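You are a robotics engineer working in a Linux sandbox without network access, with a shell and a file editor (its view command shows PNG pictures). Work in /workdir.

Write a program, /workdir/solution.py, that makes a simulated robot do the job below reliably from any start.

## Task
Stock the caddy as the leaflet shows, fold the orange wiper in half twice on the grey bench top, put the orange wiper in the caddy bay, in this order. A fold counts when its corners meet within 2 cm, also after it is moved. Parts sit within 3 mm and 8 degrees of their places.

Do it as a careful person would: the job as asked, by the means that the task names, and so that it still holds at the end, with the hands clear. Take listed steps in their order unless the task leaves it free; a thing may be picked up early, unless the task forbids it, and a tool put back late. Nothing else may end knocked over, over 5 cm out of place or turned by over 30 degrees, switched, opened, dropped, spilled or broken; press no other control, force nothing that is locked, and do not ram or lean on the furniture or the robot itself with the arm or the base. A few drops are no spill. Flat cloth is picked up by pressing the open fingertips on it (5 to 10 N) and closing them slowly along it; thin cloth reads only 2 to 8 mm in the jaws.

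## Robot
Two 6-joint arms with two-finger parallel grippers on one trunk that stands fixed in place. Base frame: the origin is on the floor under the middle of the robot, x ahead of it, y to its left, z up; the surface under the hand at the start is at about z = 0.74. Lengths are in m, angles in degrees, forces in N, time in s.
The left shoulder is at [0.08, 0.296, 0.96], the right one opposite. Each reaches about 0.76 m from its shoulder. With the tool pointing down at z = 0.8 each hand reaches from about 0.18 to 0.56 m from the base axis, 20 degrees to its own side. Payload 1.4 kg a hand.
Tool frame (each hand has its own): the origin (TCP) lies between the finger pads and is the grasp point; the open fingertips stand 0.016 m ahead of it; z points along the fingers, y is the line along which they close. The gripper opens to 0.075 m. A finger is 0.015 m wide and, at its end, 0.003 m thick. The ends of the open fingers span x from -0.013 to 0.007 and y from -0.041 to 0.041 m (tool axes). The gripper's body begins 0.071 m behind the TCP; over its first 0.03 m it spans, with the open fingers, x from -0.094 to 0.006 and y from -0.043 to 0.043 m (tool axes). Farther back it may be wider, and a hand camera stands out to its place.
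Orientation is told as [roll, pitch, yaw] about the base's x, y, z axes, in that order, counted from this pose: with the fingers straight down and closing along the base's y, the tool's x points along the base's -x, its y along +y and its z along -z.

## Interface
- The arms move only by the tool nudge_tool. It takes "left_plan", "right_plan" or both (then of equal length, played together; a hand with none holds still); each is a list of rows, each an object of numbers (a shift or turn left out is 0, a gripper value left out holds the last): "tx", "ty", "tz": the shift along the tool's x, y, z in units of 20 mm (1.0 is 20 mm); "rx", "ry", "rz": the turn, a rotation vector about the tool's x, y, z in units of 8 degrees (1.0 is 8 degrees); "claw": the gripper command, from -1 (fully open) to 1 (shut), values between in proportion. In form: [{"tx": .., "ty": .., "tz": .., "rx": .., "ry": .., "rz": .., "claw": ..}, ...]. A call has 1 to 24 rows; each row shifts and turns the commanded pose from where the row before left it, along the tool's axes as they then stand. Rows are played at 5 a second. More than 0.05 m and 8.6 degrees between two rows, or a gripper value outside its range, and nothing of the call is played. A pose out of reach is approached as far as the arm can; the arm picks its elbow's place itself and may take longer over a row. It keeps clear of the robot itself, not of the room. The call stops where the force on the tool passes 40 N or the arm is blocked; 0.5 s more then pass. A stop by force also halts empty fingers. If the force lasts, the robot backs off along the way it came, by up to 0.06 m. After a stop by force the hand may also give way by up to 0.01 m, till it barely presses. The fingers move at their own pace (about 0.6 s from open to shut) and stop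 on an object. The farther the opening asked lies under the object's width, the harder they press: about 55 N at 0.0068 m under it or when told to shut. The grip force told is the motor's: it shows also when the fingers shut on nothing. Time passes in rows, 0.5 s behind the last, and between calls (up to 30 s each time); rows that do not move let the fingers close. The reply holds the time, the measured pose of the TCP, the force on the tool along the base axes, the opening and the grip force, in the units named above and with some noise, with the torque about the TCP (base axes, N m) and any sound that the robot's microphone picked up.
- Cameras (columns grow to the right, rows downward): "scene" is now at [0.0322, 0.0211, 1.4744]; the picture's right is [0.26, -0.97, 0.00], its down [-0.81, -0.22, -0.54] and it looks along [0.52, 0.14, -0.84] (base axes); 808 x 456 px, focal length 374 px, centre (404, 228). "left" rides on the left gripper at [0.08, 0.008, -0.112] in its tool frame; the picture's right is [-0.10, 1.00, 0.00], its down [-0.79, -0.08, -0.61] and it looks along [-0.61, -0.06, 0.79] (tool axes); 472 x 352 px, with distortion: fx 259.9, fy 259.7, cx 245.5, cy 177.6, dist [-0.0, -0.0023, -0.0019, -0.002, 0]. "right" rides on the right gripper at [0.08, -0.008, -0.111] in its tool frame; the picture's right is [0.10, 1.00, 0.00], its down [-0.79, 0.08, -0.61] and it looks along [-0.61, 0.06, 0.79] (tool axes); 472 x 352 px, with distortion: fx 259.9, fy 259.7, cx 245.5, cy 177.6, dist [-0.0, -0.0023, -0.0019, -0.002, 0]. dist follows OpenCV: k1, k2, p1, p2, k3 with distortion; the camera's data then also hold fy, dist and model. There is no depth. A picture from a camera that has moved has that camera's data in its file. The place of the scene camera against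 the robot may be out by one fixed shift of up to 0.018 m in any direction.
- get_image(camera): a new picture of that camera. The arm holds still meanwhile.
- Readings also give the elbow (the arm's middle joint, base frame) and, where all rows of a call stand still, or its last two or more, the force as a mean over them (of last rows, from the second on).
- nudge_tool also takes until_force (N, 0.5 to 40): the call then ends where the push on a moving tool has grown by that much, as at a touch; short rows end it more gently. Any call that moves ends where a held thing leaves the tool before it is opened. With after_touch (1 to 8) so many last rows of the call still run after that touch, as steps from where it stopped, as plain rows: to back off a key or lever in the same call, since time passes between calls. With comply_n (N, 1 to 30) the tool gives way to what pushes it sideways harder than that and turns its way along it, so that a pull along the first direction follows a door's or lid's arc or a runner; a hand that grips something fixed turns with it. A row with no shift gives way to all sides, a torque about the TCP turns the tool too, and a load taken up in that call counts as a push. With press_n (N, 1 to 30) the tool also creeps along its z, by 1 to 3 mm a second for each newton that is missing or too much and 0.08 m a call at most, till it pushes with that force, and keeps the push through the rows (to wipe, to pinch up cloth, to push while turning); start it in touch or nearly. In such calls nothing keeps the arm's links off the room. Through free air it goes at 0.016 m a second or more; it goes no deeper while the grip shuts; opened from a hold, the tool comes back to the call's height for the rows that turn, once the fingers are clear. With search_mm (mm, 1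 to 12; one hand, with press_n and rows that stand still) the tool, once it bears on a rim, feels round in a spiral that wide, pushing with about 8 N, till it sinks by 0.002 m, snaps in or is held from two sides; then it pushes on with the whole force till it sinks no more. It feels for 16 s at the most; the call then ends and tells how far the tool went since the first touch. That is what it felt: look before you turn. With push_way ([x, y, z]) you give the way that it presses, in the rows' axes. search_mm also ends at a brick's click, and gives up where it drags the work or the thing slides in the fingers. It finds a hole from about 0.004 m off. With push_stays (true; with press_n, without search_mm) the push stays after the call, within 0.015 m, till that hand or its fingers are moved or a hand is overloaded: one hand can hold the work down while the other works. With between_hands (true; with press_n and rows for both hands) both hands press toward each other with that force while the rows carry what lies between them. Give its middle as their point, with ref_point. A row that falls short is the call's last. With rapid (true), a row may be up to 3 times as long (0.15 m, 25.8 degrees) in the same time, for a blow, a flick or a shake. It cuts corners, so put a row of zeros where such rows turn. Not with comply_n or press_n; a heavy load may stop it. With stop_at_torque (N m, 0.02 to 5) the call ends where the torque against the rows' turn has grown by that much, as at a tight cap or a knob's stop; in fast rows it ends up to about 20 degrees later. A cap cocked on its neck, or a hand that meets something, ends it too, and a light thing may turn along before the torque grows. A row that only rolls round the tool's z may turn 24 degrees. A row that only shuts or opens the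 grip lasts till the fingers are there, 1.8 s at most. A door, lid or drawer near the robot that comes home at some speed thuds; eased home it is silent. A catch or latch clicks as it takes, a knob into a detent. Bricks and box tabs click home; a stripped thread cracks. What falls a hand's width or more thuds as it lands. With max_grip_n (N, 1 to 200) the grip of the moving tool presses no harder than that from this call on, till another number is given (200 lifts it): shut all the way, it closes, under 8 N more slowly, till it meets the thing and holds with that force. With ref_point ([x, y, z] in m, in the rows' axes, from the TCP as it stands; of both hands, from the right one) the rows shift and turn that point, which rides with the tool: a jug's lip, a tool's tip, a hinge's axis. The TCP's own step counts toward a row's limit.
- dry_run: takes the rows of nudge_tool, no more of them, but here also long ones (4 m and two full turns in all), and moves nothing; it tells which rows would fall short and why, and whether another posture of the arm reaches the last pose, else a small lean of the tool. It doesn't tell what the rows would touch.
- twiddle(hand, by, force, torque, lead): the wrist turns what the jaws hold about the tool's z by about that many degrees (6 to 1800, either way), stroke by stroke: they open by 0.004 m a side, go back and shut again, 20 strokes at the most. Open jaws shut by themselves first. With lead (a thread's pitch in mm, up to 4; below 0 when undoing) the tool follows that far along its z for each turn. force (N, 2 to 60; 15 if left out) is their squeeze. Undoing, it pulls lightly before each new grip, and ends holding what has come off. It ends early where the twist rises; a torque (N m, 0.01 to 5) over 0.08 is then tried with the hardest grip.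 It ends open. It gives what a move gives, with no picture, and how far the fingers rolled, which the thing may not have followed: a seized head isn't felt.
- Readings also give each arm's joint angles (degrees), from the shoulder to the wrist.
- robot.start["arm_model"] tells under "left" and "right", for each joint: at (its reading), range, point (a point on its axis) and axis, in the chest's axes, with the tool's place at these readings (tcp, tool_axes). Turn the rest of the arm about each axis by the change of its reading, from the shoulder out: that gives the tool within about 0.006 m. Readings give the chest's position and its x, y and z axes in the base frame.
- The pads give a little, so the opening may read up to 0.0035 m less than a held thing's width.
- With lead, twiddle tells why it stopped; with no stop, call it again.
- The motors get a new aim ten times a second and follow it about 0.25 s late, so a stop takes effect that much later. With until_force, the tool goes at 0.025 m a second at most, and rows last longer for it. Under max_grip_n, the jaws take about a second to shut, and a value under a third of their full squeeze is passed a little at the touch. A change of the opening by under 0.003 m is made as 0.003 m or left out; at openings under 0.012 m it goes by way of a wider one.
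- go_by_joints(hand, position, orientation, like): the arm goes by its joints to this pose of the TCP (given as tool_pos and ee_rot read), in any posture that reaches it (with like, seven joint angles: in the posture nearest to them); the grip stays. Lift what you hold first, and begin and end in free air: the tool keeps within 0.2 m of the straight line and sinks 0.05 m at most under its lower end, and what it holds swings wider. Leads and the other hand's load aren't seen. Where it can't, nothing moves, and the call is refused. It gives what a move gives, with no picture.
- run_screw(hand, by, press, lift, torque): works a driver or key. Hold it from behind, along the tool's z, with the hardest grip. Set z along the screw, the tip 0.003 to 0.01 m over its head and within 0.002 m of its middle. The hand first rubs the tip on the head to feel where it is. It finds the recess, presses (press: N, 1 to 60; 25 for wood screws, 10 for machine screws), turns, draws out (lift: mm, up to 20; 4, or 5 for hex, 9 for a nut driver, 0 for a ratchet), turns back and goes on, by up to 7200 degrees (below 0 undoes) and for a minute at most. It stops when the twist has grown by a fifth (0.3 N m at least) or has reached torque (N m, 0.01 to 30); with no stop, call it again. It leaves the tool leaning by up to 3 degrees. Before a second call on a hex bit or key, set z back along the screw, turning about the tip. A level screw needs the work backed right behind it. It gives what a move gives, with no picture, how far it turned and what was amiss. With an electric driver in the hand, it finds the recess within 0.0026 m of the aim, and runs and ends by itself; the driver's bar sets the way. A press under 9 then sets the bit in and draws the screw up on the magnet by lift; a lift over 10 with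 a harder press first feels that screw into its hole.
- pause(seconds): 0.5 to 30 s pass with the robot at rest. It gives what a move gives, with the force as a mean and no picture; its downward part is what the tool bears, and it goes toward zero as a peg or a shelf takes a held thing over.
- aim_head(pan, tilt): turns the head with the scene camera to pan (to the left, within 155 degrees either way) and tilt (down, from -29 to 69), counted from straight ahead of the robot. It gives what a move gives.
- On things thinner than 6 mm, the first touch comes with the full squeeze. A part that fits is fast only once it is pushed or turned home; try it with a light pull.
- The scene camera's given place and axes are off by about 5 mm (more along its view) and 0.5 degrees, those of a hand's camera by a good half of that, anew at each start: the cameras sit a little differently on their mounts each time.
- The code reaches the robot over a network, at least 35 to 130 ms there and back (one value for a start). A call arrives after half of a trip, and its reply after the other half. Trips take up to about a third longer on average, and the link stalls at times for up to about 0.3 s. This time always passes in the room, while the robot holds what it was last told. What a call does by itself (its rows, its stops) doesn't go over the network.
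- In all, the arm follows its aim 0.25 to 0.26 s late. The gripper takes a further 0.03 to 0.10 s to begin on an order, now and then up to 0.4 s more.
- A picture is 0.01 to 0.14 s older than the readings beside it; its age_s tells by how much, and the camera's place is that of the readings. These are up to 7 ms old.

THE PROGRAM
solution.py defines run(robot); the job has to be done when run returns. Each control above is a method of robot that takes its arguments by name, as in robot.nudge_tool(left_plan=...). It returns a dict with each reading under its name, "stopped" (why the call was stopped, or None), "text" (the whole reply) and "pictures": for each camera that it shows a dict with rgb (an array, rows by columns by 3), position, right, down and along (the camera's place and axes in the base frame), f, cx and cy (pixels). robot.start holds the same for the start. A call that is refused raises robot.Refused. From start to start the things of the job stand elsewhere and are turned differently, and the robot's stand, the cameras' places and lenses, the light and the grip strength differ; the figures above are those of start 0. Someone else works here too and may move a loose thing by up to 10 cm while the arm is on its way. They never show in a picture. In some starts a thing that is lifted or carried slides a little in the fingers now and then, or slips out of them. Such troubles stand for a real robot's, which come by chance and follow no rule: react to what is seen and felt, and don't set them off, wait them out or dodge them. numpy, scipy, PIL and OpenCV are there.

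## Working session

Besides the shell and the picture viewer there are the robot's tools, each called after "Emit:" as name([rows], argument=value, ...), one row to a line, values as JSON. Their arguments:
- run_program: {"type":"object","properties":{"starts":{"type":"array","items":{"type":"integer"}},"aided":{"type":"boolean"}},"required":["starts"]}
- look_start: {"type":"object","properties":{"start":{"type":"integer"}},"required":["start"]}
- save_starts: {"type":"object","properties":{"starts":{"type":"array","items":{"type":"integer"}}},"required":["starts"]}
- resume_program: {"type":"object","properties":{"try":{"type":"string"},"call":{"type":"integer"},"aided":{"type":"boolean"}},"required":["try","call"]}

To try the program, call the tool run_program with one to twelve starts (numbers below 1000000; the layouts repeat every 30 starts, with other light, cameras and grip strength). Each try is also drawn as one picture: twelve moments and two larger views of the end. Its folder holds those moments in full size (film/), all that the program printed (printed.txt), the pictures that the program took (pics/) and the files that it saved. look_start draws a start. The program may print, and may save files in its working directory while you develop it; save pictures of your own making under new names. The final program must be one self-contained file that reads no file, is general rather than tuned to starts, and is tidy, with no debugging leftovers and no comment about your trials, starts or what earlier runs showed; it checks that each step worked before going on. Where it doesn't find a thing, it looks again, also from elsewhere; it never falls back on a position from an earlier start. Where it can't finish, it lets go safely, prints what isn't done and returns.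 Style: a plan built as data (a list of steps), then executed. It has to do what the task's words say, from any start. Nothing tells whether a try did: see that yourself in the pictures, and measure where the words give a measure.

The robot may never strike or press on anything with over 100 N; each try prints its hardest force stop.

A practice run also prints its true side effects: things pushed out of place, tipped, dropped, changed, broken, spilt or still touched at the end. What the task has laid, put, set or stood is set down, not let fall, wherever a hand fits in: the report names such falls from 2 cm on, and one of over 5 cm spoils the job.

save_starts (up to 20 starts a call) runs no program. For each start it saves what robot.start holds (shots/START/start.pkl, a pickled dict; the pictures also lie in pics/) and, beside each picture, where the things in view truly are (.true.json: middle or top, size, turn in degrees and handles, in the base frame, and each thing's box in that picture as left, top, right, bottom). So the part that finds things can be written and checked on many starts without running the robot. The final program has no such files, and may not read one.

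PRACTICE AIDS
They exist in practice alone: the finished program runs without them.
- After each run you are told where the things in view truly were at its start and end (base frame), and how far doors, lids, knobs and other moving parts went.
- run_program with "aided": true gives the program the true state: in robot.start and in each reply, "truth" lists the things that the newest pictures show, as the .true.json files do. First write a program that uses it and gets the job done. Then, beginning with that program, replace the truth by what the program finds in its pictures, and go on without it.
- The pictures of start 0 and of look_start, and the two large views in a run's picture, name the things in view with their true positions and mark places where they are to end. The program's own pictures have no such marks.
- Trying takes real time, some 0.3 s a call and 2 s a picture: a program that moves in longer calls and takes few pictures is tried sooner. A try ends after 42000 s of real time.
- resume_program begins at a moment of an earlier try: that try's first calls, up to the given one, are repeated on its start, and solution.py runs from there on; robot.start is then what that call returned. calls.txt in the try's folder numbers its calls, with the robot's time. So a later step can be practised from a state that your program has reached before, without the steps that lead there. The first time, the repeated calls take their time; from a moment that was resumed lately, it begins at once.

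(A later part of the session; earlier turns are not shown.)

Emit:
run_program(starts=[25,10,5,22], aided=true)

```text
start 25: the program ran to its end; ended at 280 s after 154 calls; force stops 0; side effects: none; picture: runs/063_start25/film.png
truly, at the start (base frame, m): oil bottle middle [0.507, 0.265, 0.784], turned -85.0 degrees; spirit bottle middle [0.41, 0.229, 0.778], turned -69.0 degrees; grease pot middle [0.462, 0.385, 0.764], turned 4.0 degrees; polish bottle middle [0.58, 0.252, 0.774], turned -128.0 degrees; swab tube middle [0.555, 0.142, 0.78], turned 46.0 degrees; brass brush middle [0.453, 0.217, 0.781], turned -90.0 degrees; go gauge middle [0.301, 0.254, 0.773], turned -85.0 degrees; loupe middle [0.197, 0.29, 0.761], turned 62.0 degrees; no-go gauge middle [0.254, 0.328, 0.773], turned -67.0 degrees; bristle brush middle [0.225, 0.215, 0.781], turned -93.0 degrees; orange wiper middle [0.373, -0.197, 0.763], its own corners [[0.375, -0.222, 0.741], [0.304, -0.263, 0.741], [0.411, -0.177, 0.748], [0.425, -0.092, 0.741]], 23% lying open; grey bench top top [0.498, -0.16, 0.74], turned -90.0 degrees; caddy bay top [0.298, 0.055, 0.744], turned -90.0 degrees; care caddy middle [0.348, 0.055, 0.752], turned -90.0 degrees; leaflet middle [0.707, -0.02, 0.873], turned -88.0 degrees
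truly, at the end (base frame, m): oil bottle middle [0.507, 0.265, 0.784], turned -85.0 degrees; spirit bottle middle [0.41, 0.229, 0.778], turned -69.0 degrees; grease pot middle [0.462, 0.385, 0.764], turned 4.0 degrees; polish bottle middle [0.58, 0.252, 0.774], turned -128.0 degrees; swab tube middle [0.555, 0.142, 0.78], turned 46.0 degrees; brass brush middle [0.453, 0.217, 0.781], turned -90.0 degrees; go gauge middle [0.301, 0.254, 0.773], turned -85.0 degrees; loupe middle [0.197, 0.29, 0.761], turned 62.0 degrees; no-go gauge middle [0.254, 0.328, 0.773], turned -67.0 degrees; bristle brush middle [0.225, 0.215, 0.781], turned -93.0 degrees; orange wiper middle [0.399, -0.232, 0.742], its own corners [[0.274, -0.385, 0.741], [0.548, -0.372, 0.741], [0.534, -0.081, 0.744], [0.257, -0.104, 0.741]], 97% lying open; grey bench top top [0.498, -0.16, 0.74], turned -90.0 degrees; caddy bay top [0.298, 0.055, 0.744], turned -90.0 degrees

start 10: the program ran to its end; ended at 254 s after 136 calls; force stops 0; side effects: none; picture: runs/063_start10/film.png
truly, at the start (base frame, m): oil bottle middle [0.657, 0.218, 0.784], turned -141.0 degrees; spirit bottle middle [0.432, 0.379, 0.778], turned 60.0 degrees; grease pot middle [0.621, 0.282, 0.764], turned 175.0 degrees; polish bottle middle [0.462, 0.266, 0.774], turned -141.0 degrees; brass brush middle [0.516, 0.292, 0.781], turned -58.0 degrees; go gauge middle [0.35, 0.187, 0.773], turned -100.0 degrees; loupe middle [0.541, 0.198, 0.761], turned 136.0 degrees; no-go gauge middle [0.447, 0.313, 0.773], turned -69.0 degrees; bristle brush middle [0.448, 0.192, 0.781], turned -62.0 degrees; orange wiper middle [0.545, -0.233, 0.762], its own corners [[0.55, -0.249, 0.741], [0.5, -0.331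, 0.749], [0.569, -0.22, 0.741], [0.552, -0.126, 0.741]], 21% lying open; grey bench top top [0.648, -0.16, 0.74], turned -90.0 degrees; caddy bay top [0.448, 0.055, 0.744], turned -90.0 degrees; care caddy middle [0.498, 0.055, 0.752], turned -90.0 degrees
truly, at the end (base frame, m): oil bottle middle [0.657, 0.218, 0.784], turned -141.0 degrees; spirit bottle middle [0.432, 0.379, 0.778], turned 60.0 degrees; grease pot middle [0.621, 0.282, 0.764], turned 175.0 degrees; polish bottle middle [0.462, 0.266, 0.774], turned -141.0 degrees; swab tube middle [0.716, 0.376, 0.78], turned 49.0 degrees; brass brush middle [0.516, 0.292, 0.781], turned -58.0 degrees; go gauge middle [0.35, 0.187, 0.773], turned -100.0 degrees; loupe middle [0.541, 0.198, 0.761], turned 136.0 degrees; no-go gauge middle [0.447, 0.313, 0.773], turned -69.0 degrees; bristle brush middle [0.448, 0.192, 0.781], turned -62.0 degrees; orange wiper middle [0.507, -0.178, 0.747], its own corners [[0.557, -0.079, 0.753], [0.403, -0.062, 0.741], [0.352, -0.304, 0.741], [0.59, -0.278, 0.743]], 69% lying open; grey bench top top [0.648, -0.16, 0.74], turned -90.0 degrees; caddy bay top [0.448, 0.055, 0.744], turned -90.0 degrees

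start 5: the program ran to its end; ended at 56 s after 26 calls; force stops 0; side effects: none; picture: runs/063_start5/film.png
truly, at the start (base frame, m): oil bottle middle [0.484, 0.358, 0.784], turned 125.0 degrees; spirit bottle middle [0.522, 0.534, 0.778], turned -100.0 degrees; grease pot middle [0.558, 0.401, 0.764], turned -142.0 degrees; polish bottle middle [0.389, 0.493, 0.774], turned 100.0 degrees; swab tube middle [0.729, 0.411, 0.78], turned -170.0 degrees; brass brush middle [0.505, 0.45, 0.781], turned -93.0 degrees; go gauge middle [0.408, 0.442, 0.773], turned -98.0 degrees; loupe middle [0.614, 0.388, 0.761], turned 88.0 degrees; no-go gauge middle [0.298, 0.451, 0.773], turned -85.0 degrees; bristle brush middle [0.367, 0.337, 0.781], turned -95.0 degrees; orange wiper middle [0.541, -0.046, 0.763], its own corners [[0.544, -0.053, 0.743], [0.485, -0.125, 0.741], [0.559, -0.022, 0.741], [0.564, 0.069, 0.741]], 24% lying open; caddy bay top [0.398, 0.205, 0.744], turned -90.0 degrees; care caddy middle [0.448, 0.205, 0.752], turned -90.0 degrees
truly, at the end (base frame, m): oil bottle middle [0.484, 0.358, 0.784], turned 125.0 degrees; spirit bottle middle [0.522, 0.534, 0.778], turned -100.0 degrees; grease pot middle [0.558, 0.401, 0.764], turned -142.0 degrees; polish bottle middle [0.389, 0.493, 0.774], turned 100.0 degrees; swab tube middle [0.729, 0.411, 0.78], turned -170.0 degrees; brass brush middle [0.505, 0.45, 0.781], turned -93.0 degrees; go gauge middle [0.408, 0.442, 0.773], turned -98.0 degrees; loupe middle [0.614, 0.388, 0.761], turned 88.0 degrees; no-go gauge middle [0.298, 0.451, 0.773], turned -85.0 degrees; bristle brush middle [0.367, 0.337, 0.781], turned -95.0 degrees; orange wiper middle [0.541, -0.046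, 0.763], its own corners [[0.544, -0.053, 0.743], [0.485, -0.125, 0.741], [0.559, -0.022, 0.741], [0.564, 0.069, 0.741]], 24% lying open; grey bench top top [0.598, -0.01, 0.74], turned -90.0 degrees; caddy bay top [0.398, 0.205, 0.744], turned -90.0 degrees

start 22: the program ran to its end; ended at 378 s after 184 calls; force stops 0; side effects: none; picture: runs/063_start22/film.png
truly, at the start (base frame, m): oil bottle middle [0.51, 0.236, 0.784], turned -8.0 degrees; spirit bottle middle [0.483, 0.383, 0.778], turned -88.0 degrees; grease pot middle [0.6, 0.145, 0.764], turned -93.0 degrees; polish bottle middle [0.619, 0.246, 0.774], turned 14.0 degrees; swab tube middle [0.284, 0.372, 0.78], turned 147.0 degrees; brass brush middle [0.437, 0.232, 0.781], turned -111.0 degrees; go gauge middle [0.317, 0.189, 0.773], turned -103.0 degrees; loupe middle [0.303, 0.226, 0.761], turned 92.0 degrees; no-go gauge middle [0.312, 0.273, 0.773], turned -71.0 degrees; bristle brush middle [0.441, 0.19, 0.781], turned -72.0 degrees; orange wiper middle [0.458, -0.279, 0.765], its own corners [[0.468, -0.284, 0.741], [0.403, -0.355, 0.741], [0.501, -0.26, 0.76], [0.473, -0.17, 0.741]], 19% lying open; grey bench top top [0.548, -0.16, 0.74], turned -90.0 degrees; caddy bay top [0.348, 0.055, 0.744], turned -90.0 degrees; care caddy middle [0.398, 0.055, 0.752], turned -90.0 degrees
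truly, at the end (base frame, m): oil bottle middle [0.51, 0.236, 0.784], turned -8.0 degrees; spirit bottle middle [0.483, 0.383, 0.778], turned -88.0 degrees; grease pot middle [0.6, 0.145, 0.764], turned -93.0 degrees; polish bottle middle [0.619, 0.246, 0.774], turned 14.0 degrees; swab tube middle [0.284, 0.372, 0.78], turned 147.0 degrees; brass brush middle [0.437, 0.232, 0.781], turned -111.0 degrees; go gauge middle [0.317, 0.189, 0.773], turned -103.0 degrees; loupe middle [0.303, 0.226, 0.761], turned 92.0 degrees; no-go gauge middle [0.312, 0.273, 0.773], turned -71.0 degrees; bristle brush middle [0.441, 0.19, 0.781], turned -72.0 degrees; orange wiper middle [0.505, -0.255, 0.753], its own corners [[0.533, -0.33, 0.741], [0.498, -0.108, 0.743], [0.46, -0.136, 0.743], [0.478, -0.318, 0.741]], 28% lying open; grey bench top top [0.548, -0.16, 0.74], turned -90.0 degrees; caddy bay top [0.348, 0.055, 0.744], turned -90.0 degrees
```

```bash
cd /workdir/dev; ./S.sh 4 "pair\|misfit\|# strip fold\|# square fold"
```

```text
== 063_start10
51 pair [ 0.447  -0.0956] [ 0.3716 -0.3966] 8.9 14
77 pair [ 0.4524 -0.1743] [ 0.6095 -0.4312] 6.0 -31
90 TROUBLE the fingers did not catch the wiper
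93 pair [ 0.4609 -0.1717] [ 0.6011 -0.4181] 6.0 -30
116 pair [ 0.4108 -0.1352] [ 0.5205 -0.3643] 8.4 -26
== 063_start22
83 pair [ 0.3963 -0.1139] [ 0.2793 -0.3733] 6.3 24
138 pair [ 0.3546 -0.113 ] [ 0.2085 -0.408 ] 6.4 26
160 pair [ 0.3478 -0.1374] [ 0.5216 -0.3662] 6.4 -37
== 063_start25
52 pair [ 0.3467 -0.1097] [ 0.3066 -0.3401] 7.1 10
78 pair [ 0.524  -0.0989] [ 0.2797 -0.2507] 2.3 58
100 pair [ 0.2886 -0.0777] [ 0.2913 -0.3735] 1.7 -1
127 misfit [0.2779 0.2943 0.3002 0.2949] 0.0048 -0.0064 0.0035
127 pair [ 0.2397 -0.0967] [ 0.2727 -0.3925] 1.8 -6
== 063_start5
ValueError: attempt to get argmin of an empty sequence
```

View /workdir/view/v.png

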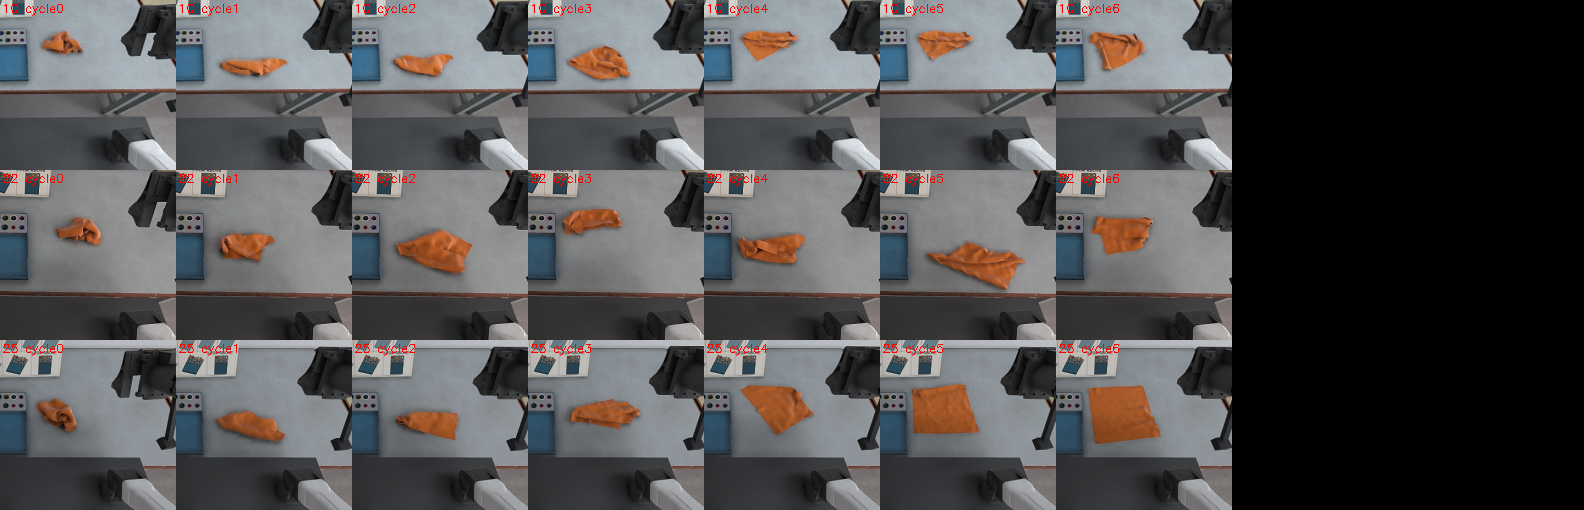

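```bash
cd /workdir/dev && wc -l src/*.py && cat src/00_head.py src/10_arm.py
```

```text
  107 src/00_head.py
  300 src/10_arm.py
  115 src/20_view.py
  131 src/25_things.py
  280 src/30_deck.py
  201 src/35_parts.py
  165 src/40_room.py
  133 src/60_wiper.py
  229 src/62_handling.py
  120 src/64_spreading.py
  153 src/66_folding.py
 1934 total
"""Stock the press care caddy, fold the orange wiper twice and lay it in the caddy's bay.

Lengths are in metres and angles in degrees unless a name says otherwise. A pose is a
4 x 4 matrix in the base frame. The arms' readings are some degrees off, so the program
first fits their errors to pictures of the caddy's deck and then works in corrected poses.
"""

from contextlib import suppress
from dataclasses import dataclass, field, replace
from functools import cached_property
from itertools import groupby, permutations, product

import cv2
import numpy as np
from scipy import ndimage
from scipy.optimize import least_squares
from scipy.spatial.distance import cdist
from scipy.spatial.transform import Rotation

BENCH_Z = 0.74
UP = np.array([0.0, 0.0, 1.0])


class Trouble(Exception):
    """A step could not be done."""


# ---------------------------------------------------------------- poses


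def pose_of(point, axes=np.eye(3)):
    pose = np.eye(4)
    pose[:3, :3], pose[:3, 3] = axes, point
    return pose


def small_motion(six):
    """The pose given by a shift and a rotation vector in radians."""
    return pose_of(six[:3], Rotation.from_rotvec(six[3:6]).as_matrix())


def turn_about_z(angle):
    return small_motion([0, 0, 0, 0, 0, np.radians(angle)])


def six_of(pose):
    return np.r_[pose[:3, 3], Rotation.from_matrix(pose[:3, :3]).as_rotvec()]


def between(start, end):
    """The end pose as seen from the start pose."""
    return np.linalg.solve(start, end)


def carry(pose, points):
    return np.asarray(points) @ pose[:3, :3].T + pose[:3, 3]


def shifted(pose, by):
    return pose_of(pose[:3, 3] + by, pose[:3, :3])


def blend(start, end, share):
    turn = Rotation.from_matrix(start[:3, :3].T @ end[:3, :3]).as_rotvec()
    axes = start[:3, :3] @ Rotation.from_rotvec(turn * share).as_matrix()
    return pose_of(start[:3, 3] + share * (end[:3, 3] - start[:3, 3]), axes)


def gap(start, end):
    """Distance and angle between two poses."""
    six = six_of(between(start, end))
    return np.linalg.norm(six[:3]), np.degrees(np.linalg.norm(six[3:]))


def unit(vector):
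    vector = np.asarray(vector, float)
    return vector / np.maximum(np.linalg.norm(vector, axis=-1, keepdims=True), 1e-12)


def level(heading):
    """The level unit vector with this heading."""
    angle = np.radians(heading)
    return np.stack([np.cos(angle), np.sin(angle), 0 * angle], -1)


def heading_of(vector):
    return np.degrees(np.arctan2(vector[..., 1], vector[..., 0]))


def wrapped(angle):
    return (angle + 180) % 360 - 180


def at_height(point, z):
    return np.array([point[0], point[1], z])


def tool_axes(heading, lean, roll=0.0):
    """Axes of a tool whose fingers lean from straight down toward a heading."""
    angles = np.stack(np.broadcast_arrays(roll, -np.asarray(lean), heading), -1)
    return Rotation.from_euler("xyz", angles, degrees=True).as_matrix() * [-1, 1, -1]


def tool_pose(point, heading, lean, roll=0.0):
    return pose_of(point, tool_axes(heading, lean, roll))


# ---------------------------------------------------------------- the arms

SIDE = {"left": 1.0, "right": -1.0}
SHOULDER_OUT, UPPER_ARM, FOREARM, WRIST, HAND, TCP_ASIDE = 0.02, 0.264, 0.2522, 0.074, 0.1666, 0.044
FOREARM_BEND = np.radians(13.76)
JOINT_RANGE = np.array([[-148, 173], [-88, 118], [2, 175], [-88, 88], [2, 178], [-118, 118]], float)
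PLAY = 0.16
# For each joint: the angle that its friction makes it trail by, and its stiffness in N m per radian.
FRICTION = np.array([0.22, 0.68, 0.52, 0.25, 0.24, 0.28])
STIFFNESS = np.array([80.0, 80.0, 80.0, 11.0, 11.0, 10.0])
FULL_OPENING = 0.075
FINGER_END = np.array([0.0, 0.0, 0.016])
CAMERA_PLACE = np.array([0.08, 0.0, -0.112])
# A finger from its tip up: z, the x of its sloping edge, its thickness.
FINGER_SHAPE = [(0.014, -0.010, 0.003), (0.005, -0.018, 0.004), (-0.005, -0.027, 0.005), (-0.015, -0.036, 0.007),
                (-0.027, -0.047, 0.012), (-0.040, -0.060, 0.017), (-0.057, -0.090, 0.023)]


def arm_root(hand):
    return np.array([0.06, 0.3 * SIDE[hand], 0.96])


def solve_arm(hand, points, axes):
    """Joint angles for tool points and axes, and the length that the arm has to spare."""
    side = SIDE[hand]
    tool_x, tool_z = axes[..., :, 0], axes[..., :, 2]
    wrist = points - TCP_ASIDE * tool_x - HAND * tool_z - arm_root(hand)
    swing = heading_of(wrist)
    out, across = level(swing), level(swing + 90)
    pitch = np.arctan2((tool_z * out).sum(-1), tool_z[..., 2] + 0 * swing) % (2 * np.pi)
    far = (wrist * out).sum(-1) - WRIST * np.sin(pitch) - SHOULDER_OUT
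    high = wrist[..., 2] - WRIST * np.cos(pitch)
    span = np.hypot(far, high)
    bend = np.arccos(np.clip((span**2 - UPPER_ARM**2 - FOREARM**2) / (2 * UPPER_ARM * FOREARM), -1, 1))
    shoulder = np.arctan2(far, high) - np.arctan2(FOREARM * np.sin(bend), UPPER_ARM + FOREARM * np.cos(bend))
    elbow = bend + FOREARM_BEND
    rest_x = np.cos(pitch)[..., None] * out - np.sin(pitch)[..., None] * UP
    twist = np.arctan2((np.cross(rest_x, tool_x) * tool_z).sum(-1), (rest_x * tool_x).sum(-1))
    sideways = np.pi / 2 + side * np.arcsin(np.clip((tool_z * across).sum(-1), -1, 1))
    angles = [-side * np.radians(swing), shoulder, elbow, pitch - shoulder - elbow, sideways, -side * twist]
    return np.degrees(np.stack(angles, -1)), UPPER_ARM + FOREARM - span


def in_reach(hand, points, axes, spare=0.012, room=4.0):
    angles, left_over = solve_arm(hand, points, axes)
    inside = (angles > JOINT_RANGE[:, 0] + room) & (angles < JOINT_RANGE[:, 1] - room)
    return inside.all(-1) & (left_over > spare)


def joints_at(hand, pose):
    return solve_arm(hand, pose[:3, 3], pose[:3, :3])[0]


def arm_points(hand, angles):
    """The shoulder, the elbow and the two wrist points at these joint angles."""
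    out = level(-SIDE[hand] * angles[..., :1])
    pitches = np.cumsum(np.radians(angles[..., 1:4]), -1) - [0, FOREARM_BEND, 0]
    links = (np.sin(pitches)[..., None] * out + np.cos(pitches)[..., None] * UP) * [[UPPER_ARM], [FOREARM], [WRIST]]
    return np.cumsum(np.concatenate([arm_root(hand) + SHOULDER_OUT * out, links], -2), -2)


def pose_at(hand, angles):
    side = SIDE[hand]
    points = arm_points(hand, angles)
    sideways, twist = np.radians(angles[4:])
    along, across = unit(points[3] - points[2]), level(90 - side * angles[0])
    tool_z = np.sin(sideways) * along - side * np.cos(sideways) * across
    rest_x = np.cross(across, along)
    tool_x = np.cos(twist) * rest_x - side * np.sin(twist) * np.cross(tool_z, rest_x)
    axes = np.stack([tool_x, np.cross(tool_z, tool_x), tool_z], 1)
    return pose_of(points[3] + HAND * tool_z + TCP_ASIDE * tool_x, axes)


def hand_balls(hand, opening):
    """Balls that fill the hand, in the tool's frame: rows of x, y, z and radius."""
    balls = []
    for z, far_x, thick in FINGER_SHAPE:
        for x in np.linspace(0.007 - thick / 2, far_x + thick / 2, 2 + int((0.007 - far_x) / 0.014)):
            balls += [(x, side * (opening + thick) / 2, z, thick / 2) for side in (-1, 1)]
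    balls += [(x, y, -0.076, 0.014) for x in (-0.082, -0.044, -0.006) for y in (-0.034, -0.011, 0.011, 0.034)]
    balls += [(-TCP_ASIDE, 0, z, 0.032) for z in (-0.11, -0.14, -0.17)]
    balls += [(x, 0.004 * SIDE[hand], -0.118, 0.008) for x in (0.005, 0.025, 0.045, 0.06)]
    return np.array(balls + [(0.084, 0.008 * SIDE[hand], -0.117, 0.019)])


def lowest_of(pose):
    """The height of the open hand's lowest point."""
    balls = hand_balls("left", FULL_OPENING)
    return (carry(pose, balls[:, :3])[:, 2] - balls[:, 3]).min()


def reading_error(hand, read, errors, slack=0.0):
    """The motion that takes a pose as read to the real one.

    errors holds six joint offsets and the small motion by which the arm's root is off; slack is
    where the first joint stands in its play. The other joints sag under the arm's weight.
    """
    angles = joints_at(hand, read)
    points = arm_points(hand, angles)
    out = (points - points[0]) @ level(-SIDE[hand] * angles[0])
    sag = [slack, 0.45 * out[1:].sum(), 0, 3.8 * (out[3] - out[2]), -0.2 * np.tanh((angles[4] - 90) / 15), 0]
    root = pose_of(arm_root(hand))
    real = root @ small_motion(errors[6:]) @ between(root, pose_at(hand, angles + errors[:6] + sag))
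    return real @ np.linalg.inv(pose_at(hand, angles))


def give_under(hand, angles, force):
    """By how much the joints give way when the fingertips press with a force."""
    tips = [carry(pose_at(hand, angles + turn), FINGER_END) for turn in np.r_[np.zeros((1, 6)), 0.01 * np.eye(6)]]
    return np.degrees((tips[1:] - tips[0]) @ force / np.radians(0.01) / STIFFNESS)


@dataclass
class Arm:
    """What is known of one arm: its readings, its fitted errors and how it is commanded.

    The command lies beyond the aimed joint angles by lag, which overcomes the joints' friction.
    """

    hand: str
    errors: np.ndarray = field(default_factory=lambda: np.zeros(12))
    camera_error: np.ndarray = field(default_factory=lambda: np.eye(4))
    lag: np.ndarray = field(default_factory=lambda: np.zeros(6))
    aim: np.ndarray = None
    command: np.ndarray = None
    read: np.ndarray = None
    angles: np.ndarray = None
    force: np.ndarray = None
    opening: float = FULL_OPENING
    slack: float = 0.0

    def take(self, reply, way=()):
        """Take over the readings after the arm has come along a way of joint angles."""
        roll, pitch, yaw = reply[f"{self.hand}_ee_rot"]
        self.read = tool_pose(reply[f"{self.hand}_tool_pos"], yaw, -pitch, roll)
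        angles = joints_at(self.hand, self.read)
        if self.angles is not None:
            between_ends = [each[0] for each in way if abs(each[0] - angles[0]) > 0.5]
            for change in np.diff([self.angles[0], *between_ends, angles[0]]):
                self.slack = np.clip(self.slack - change, -PLAY, PLAY)
        self.angles = angles
        self.force = np.array(reply.get(f"{self.hand}_mean force", reply[f"{self.hand}_contact_force"]))
        self.opening = reply[f"{self.hand}_opening"]

    def rebase(self, lag):
        """Reckon the command anew from the readings."""
        self.aim, self.lag = self.angles, lag
        self.command = pose_at(self.hand, self.angles + lag)

    def steps(self, poses, forces):
        """For each pose as read: the aim, the lag and the command that presses with a force."""
        aim, lag = self.aim, self.lag
        for pose, force in zip(poses, forces):
            before, aim = aim, joints_at(self.hand, pose)
            lag = np.clip(lag + 10 * (aim - before), np.minimum(lag, -FRICTION), np.maximum(lag, FRICTION))
            give = 0 if force is None else give_under(self.hand, aim, force)
            yield aim, lag, pose_at(self.hand, aim + lag + give)

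    def error_at(self, read):
        return reading_error(self.hand, read, self.errors, self.slack)

    def as_read(self, real):
        read = real
        for _ in range(3):
            read = np.linalg.solve(self.error_at(read), real)
        return read

    @property
    def pose(self):
        return self.error_at(self.read) @ self.read

    @property
    def point(self):
        return self.pose[:3, 3]


def claw_for(opening):
    return float(np.clip(1 - 2 * opening / FULL_OPENING, -1, 1))


def row_between(start, end):
    six = six_of(between(start, end))
    values = np.r_[six[:3] / 0.02, np.degrees(six[3:]) / 8]
    return dict(zip(("tx", "ty", "tz", "rx", "ry", "rz"), values.tolist()))


def spread(starts, goals, step, turn):
    """Equally many evenly spaced poses for several hands, from their starts to their goals."""
    gaps = np.array([gap(start, goal) for start, goal in zip(starts, goals)])
    count = max(1, int(np.ceil((gaps / [step, turn]).max() - 1e-6)))
    return [[blend(start, goal, (k + 1) / count) for k in range(count)] for start, goal in zip(starts, goals)]


class Rig:
    """The robot, moved and read in corrected poses."""

    def __init__(self, robot):
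        self.robot = robot
        self.arms = {hand: Arm(hand) for hand in SIDE}
        self.scene_error = np.eye(4)
        self.take(robot.start)
        for arm in self.arms.values():
            arm.rebase(arm.lag)

    def take(self, reply, ways=None):
        for hand, arm in self.arms.items():
            arm.take(reply, (ways or {}).get(hand, ()))
        return reply

    def play(self, ways, openings=None, forces=None, rest=0, **options):
        """Take hands through equally many poses as read; tells why it stopped, if it did.

        openings and forces hold, for some of the hands, one value for each pose.
        """
        openings, forces = openings or {}, forces or {}
        steps = {hand: list(self.arms[hand].steps(way, forces.get(hand, [None] * len(way)))) for hand, way in ways.items()}
        plans, lasts = {hand: [] for hand in ways}, [self.arms[hand].command for hand in ways]
        for index, commands in enumerate(zip(*([command for _, _, command in each] for each in steps.values()))):
            for hand, last, poses in zip(ways, lasts, spread(lasts, commands, 0.049, 8.5)):
                jaws = {"claw": claw_for(openings[hand][index])} if hand in openings else {}
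                plans[hand] += [{**row_between(*pair), **jaws} for pair in zip([last] + poses, poses)]
            lasts = commands
        before = {hand: self.arms[hand].angles for hand in ways}
        total = len(next(iter(plans.values()))) + rest
        for part in np.array_split(np.arange(total), -(-total // 24)):
            rows = {f"{hand}_plan": [(plan + [{}] * rest)[k] for k in part] for hand, plan in plans.items()}
            reply = self.robot.nudge_tool(**rows, **options)
            stopped = reply["stopped"] or ("out of reach" if "out of reach" in reply["text"] else None)
            if stopped:
                break
        self.take(reply, {hand: [aim for aim, _, _ in each] for hand, each in steps.items() if not stopped})
        for hand, each in steps.items():
            arm = self.arms[hand]
            arm.aim, arm.lag, arm.command = each[-1]
            dbg_move(self, hand, reply, options)  #dbg
            if stopped:
                arm.rebase(np.zeros(6))
            elif hand not in forces:
                moved = (np.abs(arm.angles - before[hand]) > 0.1) & (np.abs(arm.lag) >= FRICTION)
                lag = np.clip(joints_at(hand, arm.command) - arm.angles, -1.6 * FRICTION, 1.6 * FRICTION)
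                arm.rebase(lag + 0.25 * moved * (np.sign(arm.lag) * FRICTION - lag))
        return stopped

    def glide(self, ways, step=0.038, jaws=None, **options):
        """Take hands through equally many poses as read, in steps of a length; jaws tells their openings."""
        fine = {hand: [pose_at(hand, self.arms[hand].aim)] for hand in ways}
        for goals in zip(*ways.values()):
            for hand, poses in zip(ways, spread([each[-1] for each in fine.values()], goals, step, min(7.0, 400 * step))):
                fine[hand] += poses
        openings = {hand: [opening] * len(fine[hand]) for hand, opening in (jaws or {}).items()}
        return self.play({hand: poses[1:] for hand, poses in fine.items()}, openings, **options)

    def move(self, ways, **options):
        return self.glide({hand: [self.arms[hand].as_read(pose) for pose in way] for hand, way in ways.items()},
                          **options)

    def shift(self, shifts, **options):
        return self.move({hand: [shifted(self.arms[hand].pose, by)] for hand, by in shifts.items()}, **options)

    def settle(self, poses, within=0.001, tries=3, **options):
        """Move hands to poses, and again where they have come to rest beside them."""
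        for _ in range(tries):
            off = {hand: [pose] for hand, pose in poses.items()
                   if (np.array(gap(self.arms[hand].pose, pose)) > (within, 0.7)).any()}
            if off:
                halves = {hand: [blend(self.arms[hand].pose, way[0], 0.6)] + way for hand, way in off.items()}
                self.move(halves, **options)

    def press(self, ways, forces, openings=None, **options):
        """Take hands through poses in touch with something, one row each, while they press with forces."""
        return self.play({hand: [self.arms[hand].as_read(pose) for pose in way] for hand, way in ways.items()},
                         openings, forces, **options)

    def swing(self, goals, **options):
        """Take hands to poses by turning their joints evenly, never sinking below both ends."""
        ways = {}
        for hand, goal in goals.items():
            arm = self.arms[hand]
            last = arm.as_read(goal)
            way = [pose_at(hand, arm.aim + share * (joints_at(hand, last) - arm.aim)) for share in (0.25, 0.5, 0.75)]
            floor = min(lowest_of(arm.read), lowest_of(last))
            ways[hand] = [shifted(pose, UP * max(0, floor - lowest_of(pose))) for pose in way] + [last]
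        return self.glide(ways, **options)

    def look(self, camera):
        view = View(self.robot.get_image(camera=camera)["pictures"][camera])
        if camera == "scene":
            view.pose = view.given @ self.scene_error
        else:
            arm = self.arms[camera]
            view.read, view.slack, view.tool, view.opening = arm.read, arm.slack, arm.pose, arm.opening
            view.pose = arm.error_at(arm.read) @ view.given @ arm.camera_error
        view.arms_in_view = [balls_at(hand, arm.pose, arm.opening) for hand, arm in self.arms.items() if hand != camera]
        dbg_view(self, camera, view)  #dbg
        return view

    def look_round(self):
        return [self.look(camera) for camera in ("scene", *SIDE)]
```

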